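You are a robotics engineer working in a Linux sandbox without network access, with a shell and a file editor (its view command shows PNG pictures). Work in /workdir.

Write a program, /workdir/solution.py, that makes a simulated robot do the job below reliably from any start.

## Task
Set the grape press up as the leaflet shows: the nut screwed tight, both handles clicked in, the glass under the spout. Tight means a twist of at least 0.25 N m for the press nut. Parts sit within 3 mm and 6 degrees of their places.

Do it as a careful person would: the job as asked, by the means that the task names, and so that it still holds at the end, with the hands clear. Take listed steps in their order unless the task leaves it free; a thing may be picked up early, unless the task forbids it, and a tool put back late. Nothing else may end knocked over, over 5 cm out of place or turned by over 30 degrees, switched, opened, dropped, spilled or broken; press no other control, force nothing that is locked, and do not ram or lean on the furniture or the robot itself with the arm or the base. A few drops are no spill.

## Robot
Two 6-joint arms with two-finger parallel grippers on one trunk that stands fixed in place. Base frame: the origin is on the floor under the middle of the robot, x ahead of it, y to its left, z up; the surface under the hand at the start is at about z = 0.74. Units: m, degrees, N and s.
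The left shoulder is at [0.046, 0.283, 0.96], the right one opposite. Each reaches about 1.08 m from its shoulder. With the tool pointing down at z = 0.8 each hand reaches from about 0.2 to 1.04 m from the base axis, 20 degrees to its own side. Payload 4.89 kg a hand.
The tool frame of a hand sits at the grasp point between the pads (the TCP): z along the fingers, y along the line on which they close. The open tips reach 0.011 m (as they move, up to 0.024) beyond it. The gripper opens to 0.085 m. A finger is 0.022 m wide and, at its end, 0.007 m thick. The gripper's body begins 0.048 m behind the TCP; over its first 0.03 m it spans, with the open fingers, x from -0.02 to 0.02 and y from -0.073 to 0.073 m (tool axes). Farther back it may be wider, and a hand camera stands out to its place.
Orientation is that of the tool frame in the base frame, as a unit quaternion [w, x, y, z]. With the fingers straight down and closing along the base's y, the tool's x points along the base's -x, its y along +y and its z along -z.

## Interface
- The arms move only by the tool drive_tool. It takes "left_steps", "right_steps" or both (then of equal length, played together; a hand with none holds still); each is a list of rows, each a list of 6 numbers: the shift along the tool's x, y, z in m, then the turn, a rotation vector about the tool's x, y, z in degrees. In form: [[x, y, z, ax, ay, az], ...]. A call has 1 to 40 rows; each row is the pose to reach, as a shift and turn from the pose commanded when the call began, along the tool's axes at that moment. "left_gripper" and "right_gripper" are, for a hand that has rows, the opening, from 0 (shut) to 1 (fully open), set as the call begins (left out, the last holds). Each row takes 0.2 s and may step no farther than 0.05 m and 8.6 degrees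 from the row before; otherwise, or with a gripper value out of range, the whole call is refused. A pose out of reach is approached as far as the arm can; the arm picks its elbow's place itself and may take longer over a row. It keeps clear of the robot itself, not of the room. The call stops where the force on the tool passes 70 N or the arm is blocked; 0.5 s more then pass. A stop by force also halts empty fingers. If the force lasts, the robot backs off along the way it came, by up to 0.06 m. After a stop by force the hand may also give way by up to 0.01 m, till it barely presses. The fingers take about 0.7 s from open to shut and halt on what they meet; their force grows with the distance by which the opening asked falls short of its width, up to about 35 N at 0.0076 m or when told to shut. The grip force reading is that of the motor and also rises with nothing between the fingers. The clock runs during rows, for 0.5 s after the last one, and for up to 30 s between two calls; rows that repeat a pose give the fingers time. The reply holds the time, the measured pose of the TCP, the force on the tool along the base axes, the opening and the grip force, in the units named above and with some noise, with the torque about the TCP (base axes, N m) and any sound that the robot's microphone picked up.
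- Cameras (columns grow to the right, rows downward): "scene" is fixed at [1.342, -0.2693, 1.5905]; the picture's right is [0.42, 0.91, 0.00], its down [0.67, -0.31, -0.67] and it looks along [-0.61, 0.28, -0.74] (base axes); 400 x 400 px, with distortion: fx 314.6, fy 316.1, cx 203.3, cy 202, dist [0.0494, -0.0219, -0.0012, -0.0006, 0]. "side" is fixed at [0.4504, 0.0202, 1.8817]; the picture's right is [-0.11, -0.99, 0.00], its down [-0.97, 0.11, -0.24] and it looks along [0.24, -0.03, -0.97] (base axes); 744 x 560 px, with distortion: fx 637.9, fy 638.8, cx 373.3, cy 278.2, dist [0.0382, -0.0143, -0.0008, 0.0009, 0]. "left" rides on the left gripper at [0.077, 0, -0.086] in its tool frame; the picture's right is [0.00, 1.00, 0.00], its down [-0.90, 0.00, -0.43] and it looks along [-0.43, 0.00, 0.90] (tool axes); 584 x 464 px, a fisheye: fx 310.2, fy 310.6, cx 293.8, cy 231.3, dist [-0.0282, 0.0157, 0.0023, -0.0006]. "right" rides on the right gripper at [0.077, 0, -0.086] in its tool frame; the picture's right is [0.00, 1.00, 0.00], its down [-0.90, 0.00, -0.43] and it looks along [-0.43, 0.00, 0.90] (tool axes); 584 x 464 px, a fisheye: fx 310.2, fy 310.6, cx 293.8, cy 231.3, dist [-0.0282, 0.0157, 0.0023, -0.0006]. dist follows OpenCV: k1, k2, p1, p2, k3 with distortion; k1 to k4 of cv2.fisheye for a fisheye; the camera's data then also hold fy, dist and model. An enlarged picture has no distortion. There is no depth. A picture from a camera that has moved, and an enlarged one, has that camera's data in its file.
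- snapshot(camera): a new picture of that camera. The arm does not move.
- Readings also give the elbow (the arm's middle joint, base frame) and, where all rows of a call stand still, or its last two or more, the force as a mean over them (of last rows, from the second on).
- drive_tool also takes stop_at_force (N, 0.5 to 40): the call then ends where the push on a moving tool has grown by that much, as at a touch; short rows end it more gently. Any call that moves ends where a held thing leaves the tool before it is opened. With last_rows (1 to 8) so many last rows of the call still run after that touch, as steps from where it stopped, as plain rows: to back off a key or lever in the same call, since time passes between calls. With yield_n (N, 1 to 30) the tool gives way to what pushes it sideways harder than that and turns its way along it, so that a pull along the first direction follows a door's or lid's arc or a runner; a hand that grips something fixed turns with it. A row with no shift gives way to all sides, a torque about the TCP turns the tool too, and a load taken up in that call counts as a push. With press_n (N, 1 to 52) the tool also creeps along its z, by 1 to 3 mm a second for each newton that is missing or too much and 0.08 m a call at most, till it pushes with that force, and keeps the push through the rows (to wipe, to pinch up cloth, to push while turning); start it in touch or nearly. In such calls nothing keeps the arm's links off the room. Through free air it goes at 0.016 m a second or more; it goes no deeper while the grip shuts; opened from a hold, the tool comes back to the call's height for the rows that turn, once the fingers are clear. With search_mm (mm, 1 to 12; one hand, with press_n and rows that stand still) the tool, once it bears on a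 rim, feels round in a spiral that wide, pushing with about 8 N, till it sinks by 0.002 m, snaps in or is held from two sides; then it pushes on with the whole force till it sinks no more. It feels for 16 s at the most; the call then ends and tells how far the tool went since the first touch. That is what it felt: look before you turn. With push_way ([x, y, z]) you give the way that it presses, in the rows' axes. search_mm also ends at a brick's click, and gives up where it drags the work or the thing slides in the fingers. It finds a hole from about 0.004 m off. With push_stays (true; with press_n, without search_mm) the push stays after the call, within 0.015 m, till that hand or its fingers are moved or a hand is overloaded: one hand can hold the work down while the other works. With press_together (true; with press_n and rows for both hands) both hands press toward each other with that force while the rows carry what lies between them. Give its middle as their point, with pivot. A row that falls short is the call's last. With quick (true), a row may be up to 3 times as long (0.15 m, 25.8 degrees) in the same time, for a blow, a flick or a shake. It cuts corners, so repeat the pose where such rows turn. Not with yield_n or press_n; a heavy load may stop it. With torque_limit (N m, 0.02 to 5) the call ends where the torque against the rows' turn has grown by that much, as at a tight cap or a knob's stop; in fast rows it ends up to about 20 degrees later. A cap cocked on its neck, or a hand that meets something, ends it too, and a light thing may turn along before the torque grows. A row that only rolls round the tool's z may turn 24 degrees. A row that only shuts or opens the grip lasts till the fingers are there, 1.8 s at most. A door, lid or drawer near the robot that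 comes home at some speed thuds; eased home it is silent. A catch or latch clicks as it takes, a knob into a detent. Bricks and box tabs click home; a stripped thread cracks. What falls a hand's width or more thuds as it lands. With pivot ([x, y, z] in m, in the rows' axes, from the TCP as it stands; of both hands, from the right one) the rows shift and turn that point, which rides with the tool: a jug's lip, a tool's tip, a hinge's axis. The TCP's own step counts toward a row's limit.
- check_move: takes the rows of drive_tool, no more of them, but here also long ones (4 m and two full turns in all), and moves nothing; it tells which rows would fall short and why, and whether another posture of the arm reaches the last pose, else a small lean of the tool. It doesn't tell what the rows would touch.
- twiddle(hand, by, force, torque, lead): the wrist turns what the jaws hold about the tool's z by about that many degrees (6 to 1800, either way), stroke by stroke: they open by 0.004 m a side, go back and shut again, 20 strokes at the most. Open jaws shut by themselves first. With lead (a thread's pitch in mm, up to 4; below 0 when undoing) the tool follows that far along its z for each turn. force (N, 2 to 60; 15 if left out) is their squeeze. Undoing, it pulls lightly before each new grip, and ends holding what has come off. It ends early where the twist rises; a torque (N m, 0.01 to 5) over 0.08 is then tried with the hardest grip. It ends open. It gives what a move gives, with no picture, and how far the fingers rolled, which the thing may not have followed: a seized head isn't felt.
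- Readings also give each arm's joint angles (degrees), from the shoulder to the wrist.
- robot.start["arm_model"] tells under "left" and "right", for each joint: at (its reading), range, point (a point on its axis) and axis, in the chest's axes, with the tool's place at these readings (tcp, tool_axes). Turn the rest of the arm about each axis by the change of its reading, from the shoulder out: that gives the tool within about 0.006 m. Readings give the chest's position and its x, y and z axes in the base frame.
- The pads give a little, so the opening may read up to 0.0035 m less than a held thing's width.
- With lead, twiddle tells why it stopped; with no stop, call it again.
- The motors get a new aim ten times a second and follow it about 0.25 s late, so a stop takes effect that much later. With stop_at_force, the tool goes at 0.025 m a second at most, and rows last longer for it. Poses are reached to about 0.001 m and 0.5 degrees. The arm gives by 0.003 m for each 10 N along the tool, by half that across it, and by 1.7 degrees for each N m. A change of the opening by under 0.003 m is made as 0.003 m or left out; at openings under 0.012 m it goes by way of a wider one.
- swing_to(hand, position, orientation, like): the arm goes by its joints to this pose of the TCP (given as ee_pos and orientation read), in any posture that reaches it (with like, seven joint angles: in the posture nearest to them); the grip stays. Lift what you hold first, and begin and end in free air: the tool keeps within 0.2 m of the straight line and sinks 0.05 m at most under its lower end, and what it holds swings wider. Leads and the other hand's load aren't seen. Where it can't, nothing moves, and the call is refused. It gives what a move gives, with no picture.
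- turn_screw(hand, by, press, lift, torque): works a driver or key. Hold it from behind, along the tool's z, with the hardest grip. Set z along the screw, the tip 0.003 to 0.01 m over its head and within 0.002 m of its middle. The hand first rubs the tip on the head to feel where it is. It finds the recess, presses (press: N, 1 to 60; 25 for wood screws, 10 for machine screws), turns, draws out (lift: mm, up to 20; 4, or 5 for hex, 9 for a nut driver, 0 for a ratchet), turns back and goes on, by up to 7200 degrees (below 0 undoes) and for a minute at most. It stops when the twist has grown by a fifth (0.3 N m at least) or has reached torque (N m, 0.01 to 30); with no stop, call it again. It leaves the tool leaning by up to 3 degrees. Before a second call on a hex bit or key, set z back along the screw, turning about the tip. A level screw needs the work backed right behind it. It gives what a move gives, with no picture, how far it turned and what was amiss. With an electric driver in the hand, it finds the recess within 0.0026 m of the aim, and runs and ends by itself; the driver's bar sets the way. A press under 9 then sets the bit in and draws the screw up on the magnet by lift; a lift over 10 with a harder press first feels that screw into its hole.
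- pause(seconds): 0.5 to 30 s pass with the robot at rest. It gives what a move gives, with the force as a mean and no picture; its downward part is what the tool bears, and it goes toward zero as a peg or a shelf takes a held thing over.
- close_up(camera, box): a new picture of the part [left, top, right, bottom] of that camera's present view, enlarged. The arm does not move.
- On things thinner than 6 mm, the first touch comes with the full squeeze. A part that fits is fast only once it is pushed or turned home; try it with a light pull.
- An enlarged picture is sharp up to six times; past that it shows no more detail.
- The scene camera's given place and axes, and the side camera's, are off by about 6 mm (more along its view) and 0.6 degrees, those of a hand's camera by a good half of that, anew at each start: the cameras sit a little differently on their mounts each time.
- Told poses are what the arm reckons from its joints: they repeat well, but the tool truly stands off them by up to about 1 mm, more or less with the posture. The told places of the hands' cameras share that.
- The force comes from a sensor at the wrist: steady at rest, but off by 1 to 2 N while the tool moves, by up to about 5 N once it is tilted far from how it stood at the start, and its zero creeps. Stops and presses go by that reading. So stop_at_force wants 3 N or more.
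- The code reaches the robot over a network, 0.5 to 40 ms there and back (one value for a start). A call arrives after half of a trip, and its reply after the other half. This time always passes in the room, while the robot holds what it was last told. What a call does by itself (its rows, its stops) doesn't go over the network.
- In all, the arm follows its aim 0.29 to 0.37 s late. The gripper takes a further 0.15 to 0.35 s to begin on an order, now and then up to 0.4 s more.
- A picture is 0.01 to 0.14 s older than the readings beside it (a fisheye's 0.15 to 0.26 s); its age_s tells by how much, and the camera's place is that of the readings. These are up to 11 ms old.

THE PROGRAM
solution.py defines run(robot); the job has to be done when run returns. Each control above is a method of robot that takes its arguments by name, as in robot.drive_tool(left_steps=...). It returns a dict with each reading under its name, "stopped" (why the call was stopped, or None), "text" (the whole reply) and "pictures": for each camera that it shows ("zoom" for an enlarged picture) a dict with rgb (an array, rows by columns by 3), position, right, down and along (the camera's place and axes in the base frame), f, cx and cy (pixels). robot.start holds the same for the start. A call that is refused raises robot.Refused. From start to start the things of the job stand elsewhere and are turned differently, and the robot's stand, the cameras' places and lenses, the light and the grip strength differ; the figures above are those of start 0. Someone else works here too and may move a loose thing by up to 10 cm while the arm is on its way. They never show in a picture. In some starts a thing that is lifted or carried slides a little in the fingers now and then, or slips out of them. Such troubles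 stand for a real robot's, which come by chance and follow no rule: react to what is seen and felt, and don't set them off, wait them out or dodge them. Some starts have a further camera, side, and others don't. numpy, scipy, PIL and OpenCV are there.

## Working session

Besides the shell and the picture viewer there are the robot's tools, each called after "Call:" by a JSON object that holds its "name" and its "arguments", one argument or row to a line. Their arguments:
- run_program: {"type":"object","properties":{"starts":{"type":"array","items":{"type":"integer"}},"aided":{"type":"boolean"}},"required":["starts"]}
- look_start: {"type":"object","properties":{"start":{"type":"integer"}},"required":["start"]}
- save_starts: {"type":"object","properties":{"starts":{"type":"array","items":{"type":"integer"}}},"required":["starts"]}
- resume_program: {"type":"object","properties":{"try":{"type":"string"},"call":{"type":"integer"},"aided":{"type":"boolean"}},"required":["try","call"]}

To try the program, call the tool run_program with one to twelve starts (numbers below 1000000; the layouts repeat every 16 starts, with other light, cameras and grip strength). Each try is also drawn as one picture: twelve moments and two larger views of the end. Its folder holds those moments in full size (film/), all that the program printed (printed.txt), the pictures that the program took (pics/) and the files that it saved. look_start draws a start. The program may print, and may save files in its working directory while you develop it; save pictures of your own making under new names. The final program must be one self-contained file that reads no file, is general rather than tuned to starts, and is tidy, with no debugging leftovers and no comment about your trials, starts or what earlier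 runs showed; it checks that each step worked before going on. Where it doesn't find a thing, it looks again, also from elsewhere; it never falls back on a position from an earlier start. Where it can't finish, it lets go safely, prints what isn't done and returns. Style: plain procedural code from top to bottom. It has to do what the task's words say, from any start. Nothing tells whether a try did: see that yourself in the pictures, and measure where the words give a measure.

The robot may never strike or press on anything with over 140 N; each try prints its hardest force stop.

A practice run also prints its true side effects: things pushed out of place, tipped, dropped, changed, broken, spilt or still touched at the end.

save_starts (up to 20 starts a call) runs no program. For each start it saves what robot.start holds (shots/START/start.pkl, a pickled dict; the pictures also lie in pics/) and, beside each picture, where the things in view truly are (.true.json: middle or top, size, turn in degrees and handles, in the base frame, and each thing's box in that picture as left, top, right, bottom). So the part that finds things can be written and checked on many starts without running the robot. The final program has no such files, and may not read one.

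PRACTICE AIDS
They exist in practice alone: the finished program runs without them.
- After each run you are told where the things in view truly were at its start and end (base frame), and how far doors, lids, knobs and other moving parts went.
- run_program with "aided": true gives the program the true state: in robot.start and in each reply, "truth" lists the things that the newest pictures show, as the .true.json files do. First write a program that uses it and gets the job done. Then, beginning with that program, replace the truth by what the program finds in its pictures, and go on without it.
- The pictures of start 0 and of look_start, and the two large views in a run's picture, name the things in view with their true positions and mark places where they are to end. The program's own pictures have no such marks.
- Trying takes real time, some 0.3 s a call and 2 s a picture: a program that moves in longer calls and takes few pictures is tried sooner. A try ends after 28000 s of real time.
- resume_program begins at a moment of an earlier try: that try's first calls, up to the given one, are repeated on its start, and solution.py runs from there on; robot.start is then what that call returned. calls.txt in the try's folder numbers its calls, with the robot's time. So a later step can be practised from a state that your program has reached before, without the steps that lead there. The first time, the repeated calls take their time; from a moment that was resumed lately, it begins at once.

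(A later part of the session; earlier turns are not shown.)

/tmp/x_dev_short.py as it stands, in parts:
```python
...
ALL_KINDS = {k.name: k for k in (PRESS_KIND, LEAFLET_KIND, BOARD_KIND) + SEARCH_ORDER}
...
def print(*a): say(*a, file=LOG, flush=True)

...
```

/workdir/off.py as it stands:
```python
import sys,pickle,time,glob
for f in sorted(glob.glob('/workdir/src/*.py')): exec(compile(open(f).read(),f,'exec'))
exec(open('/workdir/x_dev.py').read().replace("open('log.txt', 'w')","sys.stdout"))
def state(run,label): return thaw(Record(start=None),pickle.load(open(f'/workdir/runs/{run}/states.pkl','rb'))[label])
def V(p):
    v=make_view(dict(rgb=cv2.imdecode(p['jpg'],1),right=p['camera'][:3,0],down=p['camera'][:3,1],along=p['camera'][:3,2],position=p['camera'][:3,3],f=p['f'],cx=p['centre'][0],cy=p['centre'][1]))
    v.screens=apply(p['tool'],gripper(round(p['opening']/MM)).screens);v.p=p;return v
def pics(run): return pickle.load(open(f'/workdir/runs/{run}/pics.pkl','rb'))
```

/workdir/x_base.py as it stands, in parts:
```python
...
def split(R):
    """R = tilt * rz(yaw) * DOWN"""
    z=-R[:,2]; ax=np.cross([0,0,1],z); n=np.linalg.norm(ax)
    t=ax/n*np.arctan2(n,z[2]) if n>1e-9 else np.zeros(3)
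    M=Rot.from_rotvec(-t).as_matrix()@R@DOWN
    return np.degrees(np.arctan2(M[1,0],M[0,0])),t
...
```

View /workdir/v/a.png

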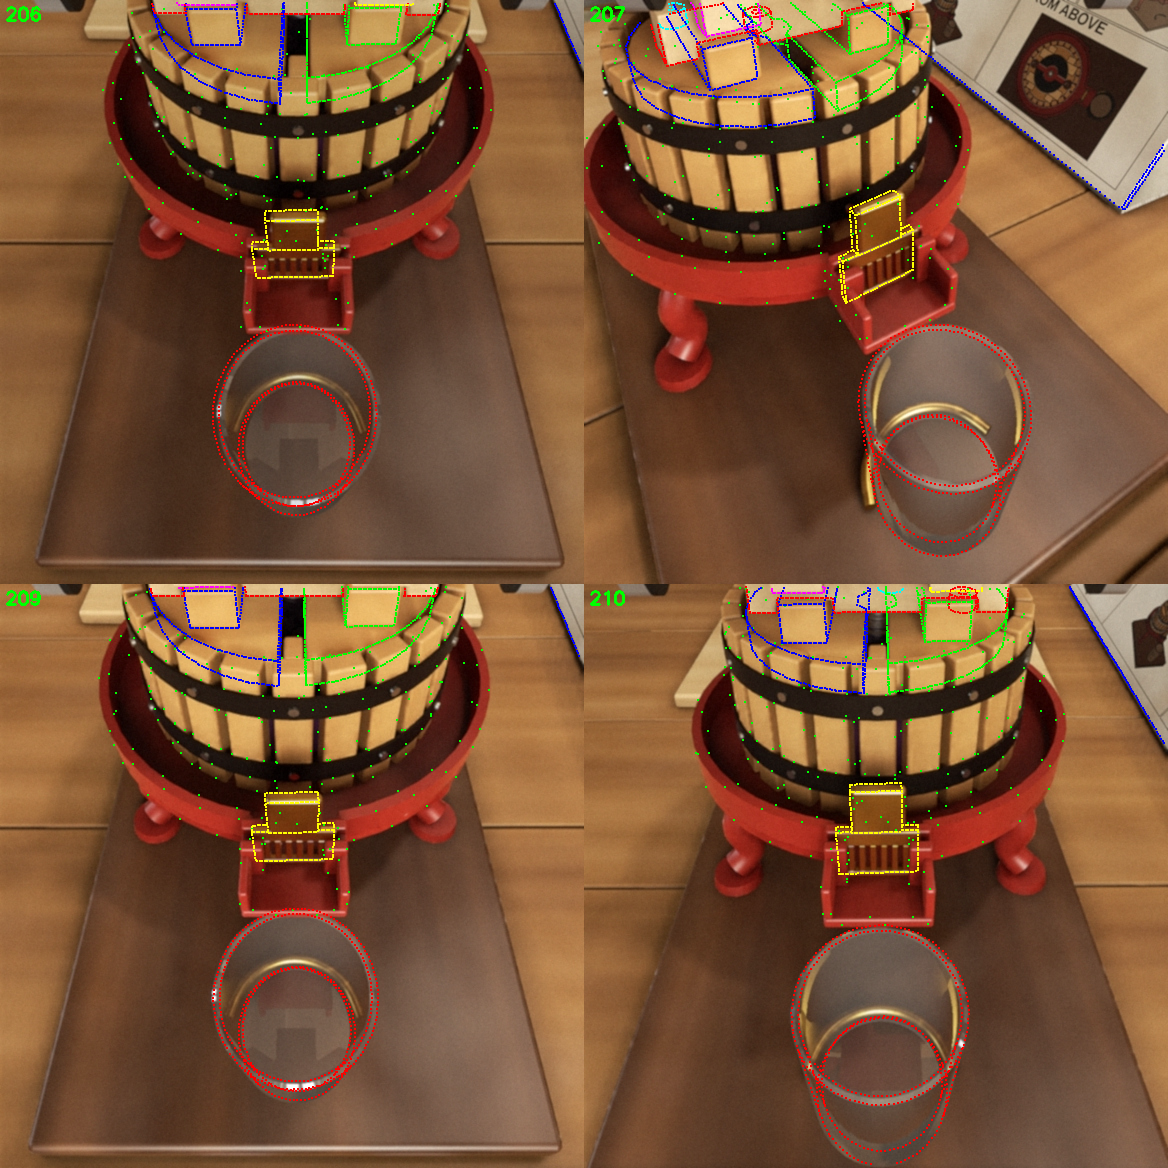

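```bash
cd /workdir && cat > /tmp/g5.py <<'EOF'
import glob,re,collections,numpy as np,pickle
exec(open('/workdir/off.py').read())
for f in sorted(glob.glob('/workdir/runs/0[23][0-9]_*/log.txt')):
    r=f.split('/')[-2]
    if r[:3] not in('024','025','026','027','028','029','030','034'): continue
    L=open(f).read().split('\n');P=None;n=0;last=None
    for i,l in enumerate(L):
        if m:=re.match(r'   \(pic (\d+)',l): n=int(m.group(1))
        m=re.match(r'refit (.*?) \[(.*?)\] yaw (\S+) tilt (\S+) (\S+) \[(.*)\]',l)
        if m and 0.2<float(m.group(5))<0.95*ALL_KINDS[m.group(1)].least and (n,m.group(1))!=last:
            last=(n,m.group(1))
            if P is None: P=[p['truth'] for p in pics(r)]
            k=ALL_KINDS[m.group(1)];x=np.array(m.group(2).split(),float)/1000
            T=[t for t in (P[n] or [])+(P[n-1] or []) if m.group(1).split()[-1] in t['name'] and 'parts' not in t['name']]
            t=min(T,key=lambda t:np.linalg.norm(x-t['centre']),default=None)
            print(r[:3],r[9:],n,m.group(1)[:7],'%.2f'%(float(m.group(5))/k.least),'[%s]'%m.group(6),'tilt',m.group(4),t and (((t['centre']-x)*1000).round(0),t['tilt']))
EOF
python /tmp/g5.py
```

```text
024 50 47 half ro 0.66 [0.26 0.31] tilt 172.2 (array([ -1., -32.,  11.]), 150)
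024 50 51 half ro 0.54 [0.24 0.25 0.27 0.31] tilt 178.5 (array([  0., -34.,   6.]), 150)
024 51 83 half ro 0.44 [0.18 0.28] tilt 8.9 (array([33.,  2., 10.]), 0)
024 51 152 notched 0.91 [0.37 0.45] tilt 5.8 (array([ 0., -3.,  0.]), 0)
024 51 156 notched 0.49 [0.12 0.16 0.24 0.28] tilt 9.0 (array([  1., -14.,   4.]), 0)
024 51 184 half ro 0.94 [0.41 0.52] tilt 1.6 (array([-29.,  -1.,  16.]), 0)
024 51 188 half ro 0.88 [0.33 0.35 0.47 0.47] tilt 0.5 (array([-30.,   0.,  15.]), 0)
024 54 73 notched 0.51 [0.21 0.27] tilt 178.3 (array([-11., -31.,   1.]), 0)
024 56 98 half ro 0.66 [0.18 0.37] tilt 4.1 (array([ 4., 27., 16.]), 0)
024 57 51 grate 0.60 [0.23 0.26] tilt 82.5 (array([19.,  6.,  3.]), 88)
024 57 137 notched 0.49 [0.21 0.23] tilt 175.3 (array([-19., -48.,  25.]), 22)
024 57 141 notched 0.49 [0.13 0.18 0.24 0.27] tilt 175.0 (array([-19., -48.,  26.]), 22)
024 57 174 notched 0.84 [0.27 0.47] tilt 1.2 (array([ 1., -1., -0.]), 0)
024 57 180 notched 0.49 [0.11 0.24] tilt 55.4 (array([-148.,  103.,  -34.]), 0)
024 57 221 notched 0.60 [0.08 0.39] tilt 21.4 (array([-330.,  -72.,   17.]), 0)
024 57 233 notched 0.89 [0.29 0.53] tilt 70.2 (array([-313., -155.,  117.]), 0)
024 57 239 notched 0.84 [0.26 0.51] tilt 5.0 (array([-143.,   -1.,  152.]), 0)
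024 57 338 handle 0.64 [0.13 0.34] tilt 167.5 (array([  11.,   65., -210.]), 130)
024 57 342 handle 0.60 [0.14 0.19 0.21 0.41] tilt 13.2 (array([  10.,   65., -217.]), 130)
024 61 37 grate 0.57 [0.14 0.29] tilt 8.1 (array([  3., -12.,  26.]), 12)
024 61 41 grate 0.57 [0.15 0.17 0.24 0.31] tilt 1.5 (array([-5., -9., 23.]), 12)
024 61 51 grate 0.67 [0.18 0.37] tilt 101.9 (array([-149.,  227.,   83.]), 12)
024 61 63 grate 0.60 [0.04 0.38] tilt 150.9 (array([-404.,  250.,   64.]), 12)
024 61 81 grate 0.74 [0.19 0.34] tilt 2.4 (array([ 17., 451.,  90.]), 12)
024 61 111 grate 0.74 [0.1  0.44] tilt 132.2 (array([-70.,  81.,  65.]), 12)
024 61 138 grate 0.76 [0.29 0.34] tilt 151.7 (array([-178.,  -82.,   70.]), 12)
024 61 171 grate 0.50 [0.04 0.41] tilt 155.1 (array([ 30., 702.,  72.]), 12)
026 100 173 handle 0.79 [0.33 0.46] tilt 0.2 (array([-1.,  0., -1.]), 0)
026 103 200 handle 0.50 [0.17 0.29] tilt 2.8 (array([-86.,  42.,  38.]), 0)
026 103 217 handle 0.76 [0.27 0.33] tilt 13.6 (array([-87.,  40.,  34.]), 0)
026 103 253 handle 0.74 [0.25 0.35] tilt 13.2 (array([-87.,  39.,  32.]), 0)
026 103 300 handle 0.67 [0.21 0.41] tilt 2.7 (array([-86.,  40.,  38.]), 0)
026 103 317 handle 0.71 [0.29 0.29] tilt 13.7 (array([-87.,  40.,  34.]), 0)
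026 103 353 handle 0.79 [0.28 0.4 ] tilt 2.7 (array([-87.,  41.,  37.]), 0)
026 103 370 handle 0.76 [0.3 0.3] tilt 13.6 (array([-87.,  40.,  34.]), 0)
026 108 239 handle 0.55 [0.17 0.23] tilt 4.2 (array([-83.,  45.,  38.]), 0)
026 108 298 handle 0.57 [0.22 0.22] tilt 10.4 (array([-85.,  43.,  37.]), 0)
027 114 277 half ro 0.92 [0.37 0.6 ] tilt 2.9 (array([ 0., 30., 15.]), 0)
027 115 146 half ro 0.86 [0.39 0.41] tilt 0.7 (array([29., -0., 13.]), 0)
027 118 197 grate 0.93 [0.37 0.44] tilt 1.6 (array([ 0., -0., 19.]), 4)
028 126 109 half ro 0.92 [0.35 0.52] tilt 0.4 (array([30.,  0., 14.]), 0)
030 142 147 half ro 0.70 [0.27 0.37] tilt 0.3 (array([29.,  1., 13.]), 0)
030 146 111 half ro 0.84 [0.39 0.44] tilt 1.8 (array([ 1., 29., 15.]), 0)
034 174 102 half ro 0.82 [0.31 0.44] tilt 0.8 (array([28., -1., 14.]), 0)
034 179 43 grate 0.69 [0.2  0.36] tilt 7.5 (array([ 83., -50., -61.]), 88)
034 182 207 grate 0.86 [0.34 0.4 ] tilt 1.4 (array([ 1.,  0., 19.]), 3)
034 182 211 grate 0.86 [0.32 0.38 0.39 0.4 ] tilt 1.6 (array([ 1.,  1., 18.]), 3)
034 182 481 grate 0.50 [0.05 0.43] tilt 98.2 (array([-270.,  -14.,   83.]), 3)
```

```bash
cd /workdir && for s in 178 183 181 175; do echo "=== $s"; grep -B42 "doesn't go in" runs/034_start$s/log.txt | grep -v "^   (pic.*) $" | cut -c1-125 | awk '/^touch/{printf "%s %s%s%s; ",$2,$3,$4,$5; next} {print}' | tail -22; done
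```

```text
=== 178
   (pic 57 call 139 t=315) TRUE held off (tool axes) [ 1.6 -0.2  2.2] tilt 4 (thought 0)
in hand [0.2 0.2 0.1 0.1 -0.4 -0.5] 0.72  [1.4 -0.1 4.0 0.2 4.0 0.2] 0.81 [1.2 -0.1 4.2 0.1 3.8 0.2] 0.81
   (pic 58 call 140 t=315) TRUE held off (tool axes) [ 1.5 -0.4  2.2] tilt 4 (thought 1)
press [-0.1 0.5 -0.2 0.1 0.0 0.6] [0.67]
   (pic 59 call 143 t=321) TRUE held off (tool axes) [1.7 0.1 2.5] tilt 5 (thought 0)
in hand [-0.0 0.1 0.1 0.1 -0.2 0.2] 0.73  [1.2 -0.1 4.0 0.0 3.9 0.6] 0.81
   (pic 60 call 144 t=321) TRUE held off (tool axes) [ 1.5 -0.   2.5] tilt 5 (thought 1)
press [-0.1 0.1 0.0 0.1 -0.0 -0.0] [0.66]
8.0 [0.0.40.7]; 12.3 [3.41.1; 7.0 [0.10.; 7.5 [0.90.51.1]; 7.4 [-0.1-0.31.; 13.7 [3.41.; 7.3 [0.8-0.6; 13.3 [2.31.50.2]; 6.9 [0.5-0.2; 7.0 [1.5-0.1; 6.2 [0.1-0.4; 13.6 [1.20.2; 6.7 [-1.40.5-0.2];    (pic 61 call 174 t=381) TRUE held off (tool axes) [ 0.8 -0.1  2.4] tilt 4 (thought 0)
in hand [0.0 0.0 -0.0 0.1 0.0 -0.1] 0.75 
   (pic 62 call 175 t=381) TRUE held off (tool axes) [ 0.8 -0.1  2.4] tilt 4 (thought 0)
press [0.0 0.3 0.0 -0.0 -0.0 0.0] [0.69]
   (pic 63 call 178 t=387) TRUE held off (tool axes) [0.9 0.2 2.7] tilt 4 (thought 0)
in hand [-0.0 -0.1 0.0 0.1 0.0 0.1] 0.76 
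   (pic 64 call 179 t=387) TRUE held off (tool axes) [0.9 0.2 2.7] tilt 4 (thought 0)
press [-0.0 -0.1 -0.2 0.0 -0.0 0.0] [0.67]
6.3 [0.60.31.5]; 6.4 [0.4-0.4; 6.6 [0.30.50.9]; 6.8 [0.0.1.4]; 6.3 [0.7-0.1; 11.0 [3.50.5; 6.3 [0.1-0.4; 6.0 [1.30.51.3]; 6.3 [0.2-0.3; 6.2 [0.-0.5; 5.7 [0.10.70.9]; 12.4 [0.90.5; 17.2 [0.3-0.1; Setback: the half round board doesn't go in
=== 183
   (pic 57 call 140 t=314) TRUE held off (tool axes) [ 1.5 -0.2  0.5] tilt 2 (thought 0)
in hand [0.1 0.3 0.0 0.2 0.1 -0.5] 0.76 
   (pic 58 call 141 t=314) TRUE held off (tool axes) [ 1.2 -0.6  0.4] tilt 2 (thought 1)
press [-0.2 0.2 0.0 -0.1 0.0 0.2] [0.65]
   (pic 59 call 144 t=320) TRUE held off (tool axes) [ 2.3 -0.2  2.9] tilt 6 (thought 0)
in hand [0.1 0.0 0.1 0.1 0.1 -0.0] 0.71 
   (pic 60 call 145 t=320) TRUE held off (tool axes) [ 2.2 -0.3  2.7] tilt 6 (thought 0)
press [0.4 -0.1 -0.2 -0.0 -0.0 0.0] [0.68]
8.9 [1.2-0.1; 9.5 [0.80.31.4]; 14.1 [1.5-0.4; 12.5 [1.1-1.1; 9.9 [2.60.6; 9.0 [0.40.81.9]; 13.8 [1.20.0.7]; 9.0 [0.50.30.9]; 14.2 [0.90.30.9]; 8.9 [0.4-0.1; 13.7 [1.-0.5; 9.0 [0.3-0.1; 15.4 [1.7-0.8;    (pic 61 call 174 t=378) TRUE held off (tool axes) [ 2.1 -0.8  2.8] tilt 6 (thought 0)
in hand [0.0 0.3 -0.0 0.1 0.3 -0.8] 0.7 
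   (pic 62 call 175 t=378) TRUE held off (tool axes) [ 1.7 -1.2  2.8] tilt 6 (thought 0)
press [-0.4 0.0 0.4 -0.0 0.0 -0.1] [0.68]
   (pic 63 call 178 t=384) TRUE held off (tool axes) [ 2.  -0.5  3.2] tilt 6 (thought 0)
in hand [0.1 -0.0 -0.0 -0.1 0.0 0.2] 0.74 
   (pic 64 call 179 t=384) TRUE held off (tool axes) [ 1.7 -0.4  2.3] tilt 6 (thought 0)
press [0.4 -0.1 -0.1 -0.0 0.0 0.0] [0.65]
8.3 [0.80.21.3]; 8.7 [0.70.10.5]; 13.7 [1.10.10.4]; 8.4 [0.5-0.2; 8.7 [1.11.1.6]; 8.6 [0.20.10.2]; 13.9 [1.70.31.1]; 8.2 [0.50.0.9]; 8.7 [1.72.10.3]; 8.8 [1.21.80.4]; 11.3 [1.2-0.1; 8.4 [0.0.1.]; 14.2 [1.4-0.5; Setback: the half round board doesn't go in
=== 181
   (pic 74 call 185 t=393) TRUE held off (tool axes) [ 1.  -0.5  1.6] tilt 3 (thought 0)
in hand [0.0 0.0 -0.1 -0.0 0.2 0.2] 0.71 
   (pic 75 call 186 t=393) TRUE held off (tool axes) [ 1.  -0.6  1.7] tilt 3 (thought 0)
press [0.1 -0.3 -0.0 -0.0 -0.0 -0.1] [0.73]
   (pic 76 call 188 t=397) TRUE held off (tool axes) [1.2 0.2 2.1] tilt 2 (thought 0)
in hand [0.1 0.1 -0.1 0.0 0.2 -0.3] 0.74  [-0.2 -0.2 3.1 -0.1 1.9 -0.1] 0.83 [-0.3 -0.2 3.1 -0.1 1.9 -0.1] 0.83
   (pic 77 call 189 t=397) TRUE held off (tool axes) [1.1 0.  2.2] tilt 2 (thought 0)
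press [0.2 -0.0 0.0 -0.0 0.0 0.0] [0.7]
3.3 [-0.5-1.1.; 3.8 [0.1-0.4; 3.3 [-0.2-0.51.2]; 3.3 [-0.5-0.61.4]; 3.7 [0.1-1.1; 3.6 [0.1-0.4; 7.9 [-0.3-0.91.1]; 3.2 [0.4-0.8; 3.3 [0.1-0.7; 3.5 [-0.2-0.80.7]; 3.4 [-0.1-1.10.8]; 8.9 [0.4-0.9; 7.8 [0.-1.1;    (pic 78 call 218 t=455) TRUE held off (tool axes) [1.  0.2 2.4] tilt 2 (thought 0)
in hand [0.1 -0.1 -0.0 -0.0 0.1 0.2] 0.71 
   (pic 79 call 219 t=455) TRUE held off (tool axes) [0.9 0.3 2.4] tilt 2 (thought 0)
press [-0.1 0.0 -0.1 0.0 0.0 -0.1] [0.73]
   (pic 80 call 221 t=459) TRUE held off (tool axes) [ 0.9 -0.7  2.5] tilt 2 (thought 0)
in hand [0.0 0.1 -0.0 -0.0 0.0 -0.1] 0.76  [-0.3 -0.2 2.9 -0.1 1.6 0.1] 0.86 [-0.4 -0.2 3.0 -0.1 1.6 0.1] 0.86
   (pic 81 call 222 t=459) TRUE held off (tool axes) [ 0.9 -0.8  2.5] tilt 2 (thought 0)
press [-0.0 0.1 0.2 0.0 0.1 0.1] [0.7]
3.3 [-0.3-1.1.2]; 3.6 [-0.3-0.91.2]; 3.6 [-0.6-0.51.4]; 3.2 [-0.3-0.62.3]; 3.4 [-0.4-0.81.; 8.3 [0.1-0.3; 5.9 [0.6-0.6; 8.6 [-0.2-0.51.9]; 3.3 [0.4-0.5; 8.5 [0.3-0.5; 3.4 [-0.4-0.41.3]; 8.4 [0.1-0.5; 3.4 [-0.2-0.81.3]; Setback: the notched block doesn't go in
=== 175
   (pic 100 call 278 t=620) TRUE held off (tool axes) [0.5 0.  0.3] tilt 90 (thought 0)
in hand [0.2 0.5 -0.0 0.1 0.4 -0.5] 0.8 
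   (pic 101 call 279 t=620) TRUE held off (tool axes) [ 0.3 -0.5  0.3] tilt 90 (thought 1)
press [-0.3 0.2 -0.0 0.0 0.1 0.1] [0.66]
   (pic 102 call 281 t=623) TRUE held off (tool axes) [0.7 0.3 3.3] tilt 92 (thought 0)
in hand [-0.0 0.4 0.0 -0.0 0.4 -0.6] 0.55 
   (pic 103 call 282 t=623) TRUE held off (tool axes) [ 0.7 -0.   3.2] tilt 92 (thought 1)
press [0.1 0.0 -0.0 -0.0 0.0 0.0] [0.63]
7.7 [0.3-0.8; 7.1 [-0.1-0.3-1.6]; 7.0 [0.30.2; 6.9 [-0.5-0.5-1.3]; 6.9 [0.-0.8; 6.7 [0.3-0.3; 6.7 [0.70.; 6.6 [0.1-1.; 6.6 [0.6-0.5; 6.8 [-0.1-0.4-1.3]; 6.7 [0.2-0.2; 7.1 [-0.6-1.-1.4]; 6.8 [-0.2-0.3-0.4];    (pic 104 call 311 t=678) TRUE held off (tool axes) [ 0.1 -0.1  1.6] tilt 92 (thought 0)
in hand [0.0 0.2 0.0 -0.1 0.3 -0.1] 0.83 
   (pic 105 call 312 t=678) TRUE held off (tool axes) [ 0.1 -0.2  1.6] tilt 92 (thought 0)
press [0.0 0.3 0.2 0.0 0.0 -0.0] [0.67]
   (pic 106 call 314 t=682) TRUE held off (tool axes) [ 0.4 -0.4  1.5] tilt 92 (thought 0)
in hand [-0.1 0.1 -0.1 -0.1 -0.3 -0.2] 0.76 
   (pic 107 call 315 t=682) TRUE held off (tool axes) [ 0.5 -0.5  1.6] tilt 92 (thought 1)
press [-0.1 -0.2 -0.1 0.0 0.0 -0.1] [0.67]
6.8 [-0.2-0.4-1.1]; 6.9 [-0.2-0.3-1.2]; 6.5 [0.1-0.2; 7.0 [0.2-0.4; 6.8 [-0.1-0.2-1.1]; 6.8 [-0.5-0.1-1.; 6.7 [0.1-0.3; 6.8 [0.6-0.2; 6.7 [0.0.3; 6.7 [0.40.; 6.9 [0.1-0.6; 6.9 [-0.2-0.1-1.1]; 7.0 [0.3-0.2; Setback: the notched block doesn't go in
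```

```bash
cd /workdir && ls && cat build.py && wc -l src/* && cat src/60_find*
```

```text
ba.py
build.py
c1.py
c2.pkl
c2.py
c3.py
cal.pkl
cal0.pkl
chk.py
d1.py
d10.py
d11.py
d12.py
d13.py
d14.py
d15.py
d16.py
d17.py
d18.py
d19.py
d2.py
d20.py
d21.py
d22.py
d23.py
d24.py
d25.py
d26.py
d3.py
d4.py
d5.py
d6.py
d7.py
d8.py
d9.py
dev.py
e1.py
e2.py
e3.py
e4.py
e9.py
ed.py
final_031.py
fm.py
found0.pkl
found1.pkl
found10.pkl
found11.pkl
found12.pkl
found13.pkl
found14.pkl
found15.pkl
found2.pkl
found3.pkl
found4.pkl
found5.pkl
found6.pkl
found7.pkl
found8.pkl
found9.pkl
h1.py
held.py
held2.pkl
held2.py
ih.pkl
ih_data.py
ih_test.py
ih_var.py
inhand0.pkl
inhand1.pkl
lg.py
lst.py
m1.pkl
m1.py
m2.py
m3.py
m4.pkl
m4.py
m5.py
meas.py
mont.py
o1.txt
o2.txt
off.py
pfit.py
pics
pv.py
rec.py
refits.py
runs
shots
sl.py
solution.py
src
src_ctx10
src_ctx11
src_ctx2
src_ctx3
src_ctx4
src_ctx5
src_ctx6
src_ctx7
src_ctx8
src_ctx9
start0
t1.py
t10.py
t11.py
t12.py
t13.py
t14.py
t2.py
t3.py
t4.py
t5.py
t6.py
t7.py
t8.py
t9.py
tri.py
v
x_base.py
x_dev.py
x_rec.py
x_s1.py
x_s2.py
x_s3.py
x_s4.py
x_s5.py
x_s6.py
x_s7.py
"""build.py [tail files] [run_dir:label]"""
import sys,glob,pickle,zlib,base64
s=''.join(open(f).read().rstrip('\n')+'\n\n\n' for f in sorted(glob.glob('/workdir/src/*.py')))
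state=None
if len(sys.argv)==1: s=''.join(l for l in s.splitlines(True) if not l.rstrip().endswith('#dev'))
for f in sys.argv[1:]:
    if ':' in f:
        d,l=f.split(':');st=pickle.load(open(f'/workdir/runs/{d}/states.pkl','rb'))[l];print('resume at call',st['calls'])
        state=base64.b64encode(zlib.compress(pickle.dumps(st))).decode()
    else: s+=open(f).read().rstrip('\n')+'\n\n\n'
if len(sys.argv)>1: s+='STATE = %r\n'%state
open('/workdir/solution.py','w').write(s.rstrip('\n')+'\n')
    95 src/10_head.py
   124 src/20_mesh.py
    69 src/30_parts.py
    88 src/35_kinds.py
   174 src/40_fit.py
   212 src/45_search.py
   261 src/50_arm.py
   344 src/60_find.py
   489 src/70_hold.py
   359 src/80_steps.py
  2215 total
# ---------------------------------------------------------------- looking at things

def covers_of(job, thing):
    """The triangles of all that may hide some of this thing."""
    near = [other for other in job.things if other is not thing and other.pose is not None
            and other.model not in (TABLE, BOARD) and not other.model.clear
            and np.linalg.norm(centre_of(other) - centre_of(thing)) < other.model.radius + thing.model.radius + 0.12]
    near += [hand_of(arm) for arm in job.arms if arm.held is thing]
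    return np.concatenate([np.zeros((0, 3, 3))] + [apply(other.pose, other.model.triangles) for other in near])


def screened(job, views, thing):
    covers = covers_of(job, thing)
    return [changed(view, screens=np.concatenate([view.screens, covers])) for view in views]


def spanned(camera, points):
    """The area that the points span as this camera sees them."""
    local = apply(inverse(camera), points)
    return cv2.contourArea(cv2.convexHull((local[:, :2] / local[:, 2:]).astype(np.float32)))


def vantages(arm, thing, distance, slants, count):
    """Free poses that differ as much as they can, with the thing neither hidden nor edge-on; the nearest first."""
    things, skin, covers = obstacles(arm), carried_skin(arm, FULLY_OPEN), covers_of(arm.job, thing)
    marks = apply(thing.pose, thing.model.skin[::len(thing.model.skin) // 40])
    poses = [vantage(arm, centre_of(thing), distance, azimuth, slant) for azimuth in range(-180, 180, 30) for slant in slants]
    poses = [pose for pose in poses if posture(arm, pose).ease > 0.3 and room(arm, pose, skin, things, 0.03) > 0.025]
    if not poses:
        return []
    sight = np.array([1 - hidden((pose @ arm.mount)[:3, 3], marks, covers).mean() for pose in poses])
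    areas = np.array([spanned(pose @ arm.mount, marks) for pose in poses])
    sight *= np.minimum(areas / (0.6 * areas.max()), 1)
    rolls = np.array([posture(arm, pose).roll for pose in poses])
    apart = np.array([[angle_between((a @ arm.mount)[:3, 2], (b @ arm.mount)[:3, 2]) for b in poses] for a in poses])
    apart = np.minimum(apart, 55) - np.abs(rolls) / 30
    here = posture(arm, arm.aim).roll
    chosen = [int(np.argmax(sight - np.abs(rolls - here) / 900))]
    while len(chosen) < min(count, len(poses)):
        chosen.append(int(np.argmax(apart[chosen].min(0) * sight)))
    return [poses[k] for k in sorted(chosen, key=lambda k: rolls[k], reverse=bool(here > rolls[chosen].mean()))]


def gather(arm, poses, *focus):
    """Views from those of the poses to which there is a free way."""
    return [look(arm, *focus) for pose in poses if travel(arm, pose)]


def close_views(arm, thing, slants, count, radius):
    """Views from several sides of the ball with this radius round a thing."""
    for distance in (0.2, 0.26, 0.33):
        poses = vantages(arm, thing, distance, slants, count)
        if len(poses) == count:
            break
    return gather(arm, poses, centre_of(thing), radius)


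def overview(arm, targets, distance, steepest=12):
    """Wide views of these places from high above."""
    poses = []
    for target in targets:
        choice = [vantage(arm, np.array(target), distance, 0, slant) for slant in range(steepest, steepest + 38, 5)]
        poses += [pose for pose in choice if posture(arm, pose).ease > 0.2][:1]
    return gather(arm, poses)


def refit(job, views, thing, twins=(), level=False):
    """Correct a thing's pose by close views; returns whether they show it."""
    views = screened(job, views, thing)
    found = best_fit(views, thing.kind, thing.pose, 0.005, twins, level)
    borne = sorted(support([view], thing.model, found.pose) for view in views)
    print("refit", thing.kind.name, show(found.pose), round(found.support, 2), np.round(borne, 2))  #dev
    if len(views) < 2 or found.support < 0.9 * thing.kind.least or borne[-2] < 0.6 * thing.kind.least:
        return False
    thing.pose = found.pose
    return True


def call_arm(job, place):
    """The arm on whose side of the press this place lies; the other one is sent out of its way."""
    arm = job.arms[0 if place[1] > job.press.pose[1, 3] else 1]
    park(other_arm(arm))
    return arm


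# ---------------------------------------------------------------- the press

def on_press(job, part):
    return inverse(job.press.pose) @ part.pose


def lies_on_press(job, part):
    place = apply(inverse(job.press.pose), centre_of(part))
    return np.linalg.norm(place[:2]) < 0.115 and place[2] > 0.07


def set_press(job, pose):
    """Note where the press is, and with it all that is mounted on it."""
    for part in job.parts:
        if part.seat:
            part.pose = pose @ on_press(job, part)
    job.press.pose = pose


def refit_press(job, views, reach, mounted=()):
    """Correct the press's pose by views of it and of these mounted parts; returns whether all views show it."""
    model = joined([Record(model=FINE_PRESS, pose=np.eye(4))]
                   + [Record(model=part.model, pose=on_press(job, part)) for part in mounted if not part.model.clear])
    views = screened(job, views, job.press)
    spread = (reach / MM, reach / MM, 0.7, 0.15, 0.15, reach / MM / 2)
    pose = fit_pose(views, model, job.press.pose, reach, spread, 1200)
    borne = [support([view], model, pose, 1200, 1.6) for view in views]
    print("press", step_text(pose, job.press.pose), np.round(borne, 2))  #dev
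    if not views or min(borne) < 0.33:
        return False
    set_press(job, pose)
    return True


def find_press(arm):
    job = arm.job
    for x, y in ((0.66, 0.03), (0.56, 0.12), (0.76, 0.12), (0.66, -0.1)):
        views = overview(arm, [(x, y * arm.side, TABLE_HEIGHT + 0.1)], 0.42)
        volume = edge_volume(views, np.array([0.3, -0.4, TABLE_HEIGHT]), np.array([1.0, 0.4, TABLE_HEIGHT + 0.15]), 0.004)
        found = pick_out(views, volume, PRESS_KIND, [TABLE_HEIGHT], 1, [])
        if found:
            print("found press", show(found[0].pose), round(found[0].support, 2))  #dev
            return set_press(job, found[0].pose)
    raise RuntimeError("the press isn't to be seen")


def sight_press(arm):
    """See from several sides where the press stands; if it has moved far, find it anew."""
    job = arm.job
    for _ in range(3):
        views = gather(arm, vantages(arm, job.press, 0.32, (12, 32, 50), 3), centre_of(job.press), 0.125)
        if refit_press(job, views, 0.002) or refit_press(job, views, 0.014):
            return
        find_press(arm)
    raise RuntimeError("the press can't be made out")


def calibrate(arm):
    """Find how the arm's camera truly sits on its mount, from views of the press."""
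    job, loose = arm.job, (20, 20, 1, 0.1, 0.1, 5)
    for _ in range(4):
        find_press(arm)
        poses = vantages(arm, job.press, 0.3, (12, 32, 55), 4) + vantages(arm, job.press, 0.23, (12, 32), 3)[::-1]
        views = gather(arm, poses, centre_of(job.press), 0.125)
        pose = job.press.pose
        for reach in (0.014, 0.008, 0.004):
            pose = fit_pose(views, PRESS, pose, reach, loose, 500, True)
            pose = fit_pose(views, FINE_PRESS, pose, 0.002, loose, 1200, True)
        borne = [support([view], FINE_PRESS, pose, 1200) for view in views]
        print("calibration", arm.name, np.round(borne, 2))  #dev
        if len(views) > 3 and min(borne) > max(0.3, 0.6 * max(borne)):
            arm.correction = inverse(views[0].tool @ arm.mount) @ views[0].camera
            return set_press(job, pose)
    raise RuntimeError(f"the {arm.name} camera can't be calibrated")


# ---------------------------------------------------------------- the things on the table

NEAR_PLACES = ((0.54, 0.2), (0.69, 0.2), (0.84, 0.2), (0.84, 0.36), (0.69, 0.36), (0.54, 0.36))
ALL_PLACES = ((0.44, 0.02), (0.44, 0.17), (0.6, 0.17), (0.76, 0.17), (0.9, 0.02), (0.9, 0.17), (0.9, 0.33), (0.76, 0.33),
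              (0.76, 0.47), (0.6, 0.47), (0.6, 0.33), (0.44, 0.33), (0.44, 0.47))


def survey(arm, places):
    """Wide views of places on the arm's side of the table, told by their x and their way out from the press."""
    middle = arm.job.press.pose[1, 3]
    return overview(arm, [(x, middle + arm.side * y, TABLE_HEIGHT) for x, y in places], 0.39)


def search_box(views):
    """The corners of the space above the table that these views show."""
    corners = np.concatenate([on_level(view, [(0, 0), (0, 1), (1, 0), (1, 1)] * view.size, TABLE_HEIGHT) for view in views])
    return (np.r_[np.maximum(corners.min(0)[:2], (0.3, -0.7)), TABLE_HEIGHT],
            np.r_[np.minimum(corners.max(0)[:2], (1.1, 0.7)), TABLE_HEIGHT + 0.07])


def busy_patterns(job):
    """The triangles of the basket and the print, whose many edges would mislead a search."""
    return [apply(thing.pose, top.triangles) for thing, top in ((job.press, PRESS_TOP), (job.leaflet, LEAFLET_TOP))
            if thing.pose is not None]


def find_leaflet(job):
    """Find the leaflet, which stands behind the work; returns the views that were taken of it."""
    views, low = [], np.array([job.press.pose[0, 3] + 0.05, -0.7, TABLE_HEIGHT])
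    high = np.array([1.25, 0.7, TABLE_HEIGHT + 0.275])
    for x, distance in ((0.97, 0.56), (0.9, 0.45)):
        for arm in job.arms:
            targets = [(x, job.press.pose[1, 3] + arm.side * y, TABLE_HEIGHT + 0.13) for y in (0.1, 0.32)]
            views += overview(arm, targets, distance, 45)
            park(arm)
        volume = edge_volume(views, low, high, 0.008, [apply(job.press.pose, PRESS_TOP.triangles)])
        for found in pick_out(views, volume, LEAFLET_KIND, [TABLE_HEIGHT], 6, [job.press]):
            job.leaflet.pose = found.pose
            print("found leaflet", show(found.pose), round(found.support, 2))  #dev
            return views
    return []


def find_boards(job, views):
    """Find the two parts boards, which bear the stands and the holder."""
    def trust(board):
        return 1 if any(clearance(fixture.pose[None, :3, 3], [board], 0.01) < 0.008
                        for fixture in job.fixtures if fixture.pose is not None) else 0.5

    volume = edge_volume(views, *search_box(views), 0.003, busy_patterns(job))
    for board, found in zip(job.boards, pick_out(views, volume, BOARD_KIND, [TABLE_HEIGHT], 2, [job.press], trust)):
        board.pose = frame((*found.pose[:2, 3], TABLE_HEIGHT), found.pose[:3, :3])
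        print("found board", show(board.pose), round(found.support, 2))  #dev


def standing(job):
    return [thing for thing in job.things if thing.pose is not None and thing.model is not TABLE]


def find_missing(job, views, volume, kind, floors, trust, tumbled):
    """Pick out those things of a kind whose places aren't known."""
    missing = [thing for thing in job.things if thing.kind is kind and thing.pose is None]
    if missing:
        for thing, found in zip(missing, pick_out(views, volume, kind, floors, len(missing), standing(job), trust, tumbled)):
            thing.pose = found.pose
            erase(volume, thing)
            print("found" + " on the press" * (len(floors) > 2), kind.name, show(thing.pose), round(found.support, 2))  #dev


def credit(job, part):
    """How far a find is trusted: the less, the more often a close look has shown nothing there."""
    return 0.85 ** sum(kind is part.kind and np.linalg.norm(centre_of(part) - place) < 0.02 for kind, place in job.doubts)


def find_parts(job, views, kinds=SEARCH_ORDER, tumbled=None):
    """Find those parts, and their holders, whose places aren't known. One kind may have tumbled any way up."""
    if not views:
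        return
    volume = edge_volume(views, *search_box(views), 0.002, busy_patterns(job), 0.16)
    for thing in job.parts + job.fixtures:
        if thing.pose is not None and thing not in [arm.held for arm in job.arms]:
            erase(volume, thing)
    for kind in kinds:
        floors = [TABLE_HEIGHT + BOARD_HEIGHT] + [TABLE_HEIGHT] * bool(kind.grips)
        find_missing(job, views, volume, kind, floors, partial(credit, job), kind is tumbled)


def search_round(job, place, kind):
    corners = ((-0.06, -0.07), (0.06, -0.07), (0.06, 0.07), (-0.06, 0.07))
    views = overview(call_arm(job, place), [(place[0] + x, place[1] + y, TABLE_HEIGHT) for x, y in corners], 0.36)
    find_parts(job, views, tumbled=kind)


def search_table(job, kind=None):
    views = []
    for arm in job.arms:
        park(other_arm(arm))
        views += survey(arm, ALL_PLACES)
    find_parts(job, views, tumbled=kind)
    if job.grate.pose is None:
        job.grate.pose = job.holder.pose


def search_press(arm):
    """Look whether the parts that are missing lie on the press."""
    def trust(part):
        return 1 if -0.004 < clearance(apply(part.pose, part.model.skin), standing(job), 0.012) < 0.011 else 0.5

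    job, place = arm.job, arm.job.press.pose[:3, 3]
    if any(part.pose is None for part in job.parts):
        park(other_arm(arm))
        views = gather(arm, vantages(arm, job.press, 0.3, (15, 30), 4), place + 0.15 * UP, 0.125)
        volume = edge_volume(views, place + (-0.12, -0.12, 0.08), place + (0.12, 0.12, 0.26), 0.002)
        for kind in PART_KINDS:
            find_missing(job, screened(job, views, changed(job.press)), volume, kind,
                         place[2] + np.arange(0.08, 0.21, 0.005), trust, True)


LOW_SLANTS = (56, 64, 72)


def lies_under_tray(job, part):
    place = apply(inverse(job.press.pose), centre_of(part))
    return np.linalg.norm(place[:2]) < 0.085 and place[2] < 0.07


def search_under_tray(job, kind):
    """Look from low at both sides whether a missing part of this kind has got under the tray."""
    grid = np.mgrid[-90:91:2, -90:91:2, 14:15].reshape(3, -1).T * MM
    spots = apply(job.press.pose, grid[np.linalg.norm(grid, axis=1) < 0.09])
    space = Record(model=UNDER_TRAY, pose=job.press.pose)
    for arm, part in product(job.arms, job.parts):
        if part.kind is kind and part.pose is None:
            park(other_arm(arm))
            views = close_views(arm, space, LOW_SLANTS[1:], 3, 0.1)
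            covers = [apply(job.press.pose, UNDERFRAME.triangles)]
            matches = [match for view in views for match in slanting_matches(view, kind, spots, covers)]
            for found in sift(screened(job, views, space), kind, matches, 0.003, 1, standing(job), partial(credit, job)):
                part.pose = found.pose
                print("found under the tray", kind.name, show(part.pose), round(found.support, 2))  #dev


def grounded(job, part, pose):
    """The pose, made to rest on the table, a board or the press's base if the part seems sunk into one."""
    ground = [thing for thing in job.things if thing.model in (TABLE, BOARD, PRESS) and thing.pose is not None]
    plumb = max((side * axis for axis in pose[:3, :3].T for side in BOTH), key=lambda axis: axis[2])
    middle = frame(apply(pose, part.model.middle))
    flat = middle @ frame(axes=swing(plumb, UP)) @ inverse(middle) @ pose if angle_between(plumb, UP) < 4 else pose
    sunk = -clearance(apply(flat, part.model.skin), ground, 0)
    lifted = raised(flat, sunk)
    return lifted if sunk > 0 and clearance(apply(lifted, part.model.skin), ground, 0) > -0.2 * MM else pose


def lose(part):
    part.last_seen, part.pose, part.seat = centre_of(part), None, None


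def locate(job, kind):
    """A loose part of this kind, the arm that is to take it, and close views of it."""
    searches = [partial(search_under_tray, job, kind), partial(search_table, job, kind), partial(search_press, job.arms[1])]
    for _ in range(10):
        loose = [part for part in job.parts if part.kind is kind and not part.seat]
        known = [part for part in loose if part.pose is not None]
        lost = [part for part in loose if part.pose is None and part.last_seen is not None]
        if lost:
            place, lost[0].last_seen = lost[0].last_seen, None
            search_round(job, place, kind)
        elif known:
            part = min(known, key=lambda part: (not lies_on_press(job, part),
                                                len(part.tried) + np.linalg.norm(on_press(job, part)[:2, 3])))
            arm = call_arm(job, centre_of(part))
            slants = LOW_SLANTS if lies_under_tray(job, part) else (15, 30, 45)
            views = close_views(arm, part, slants, 2 if credit(job, part) == 1 else 4, part.model.radius + 0.02)
            if refit(job, views, part, kind.twins):
                part.pose = grounded(job, part, part.pose)
                return part, arm, views
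            job.doubts.append((kind, centre_of(part)))
            lose(part)
        elif searches:
            searches.pop(0)()
        else:
            break
    raise RuntimeError(f"no loose {kind.name} is to be seen")
```

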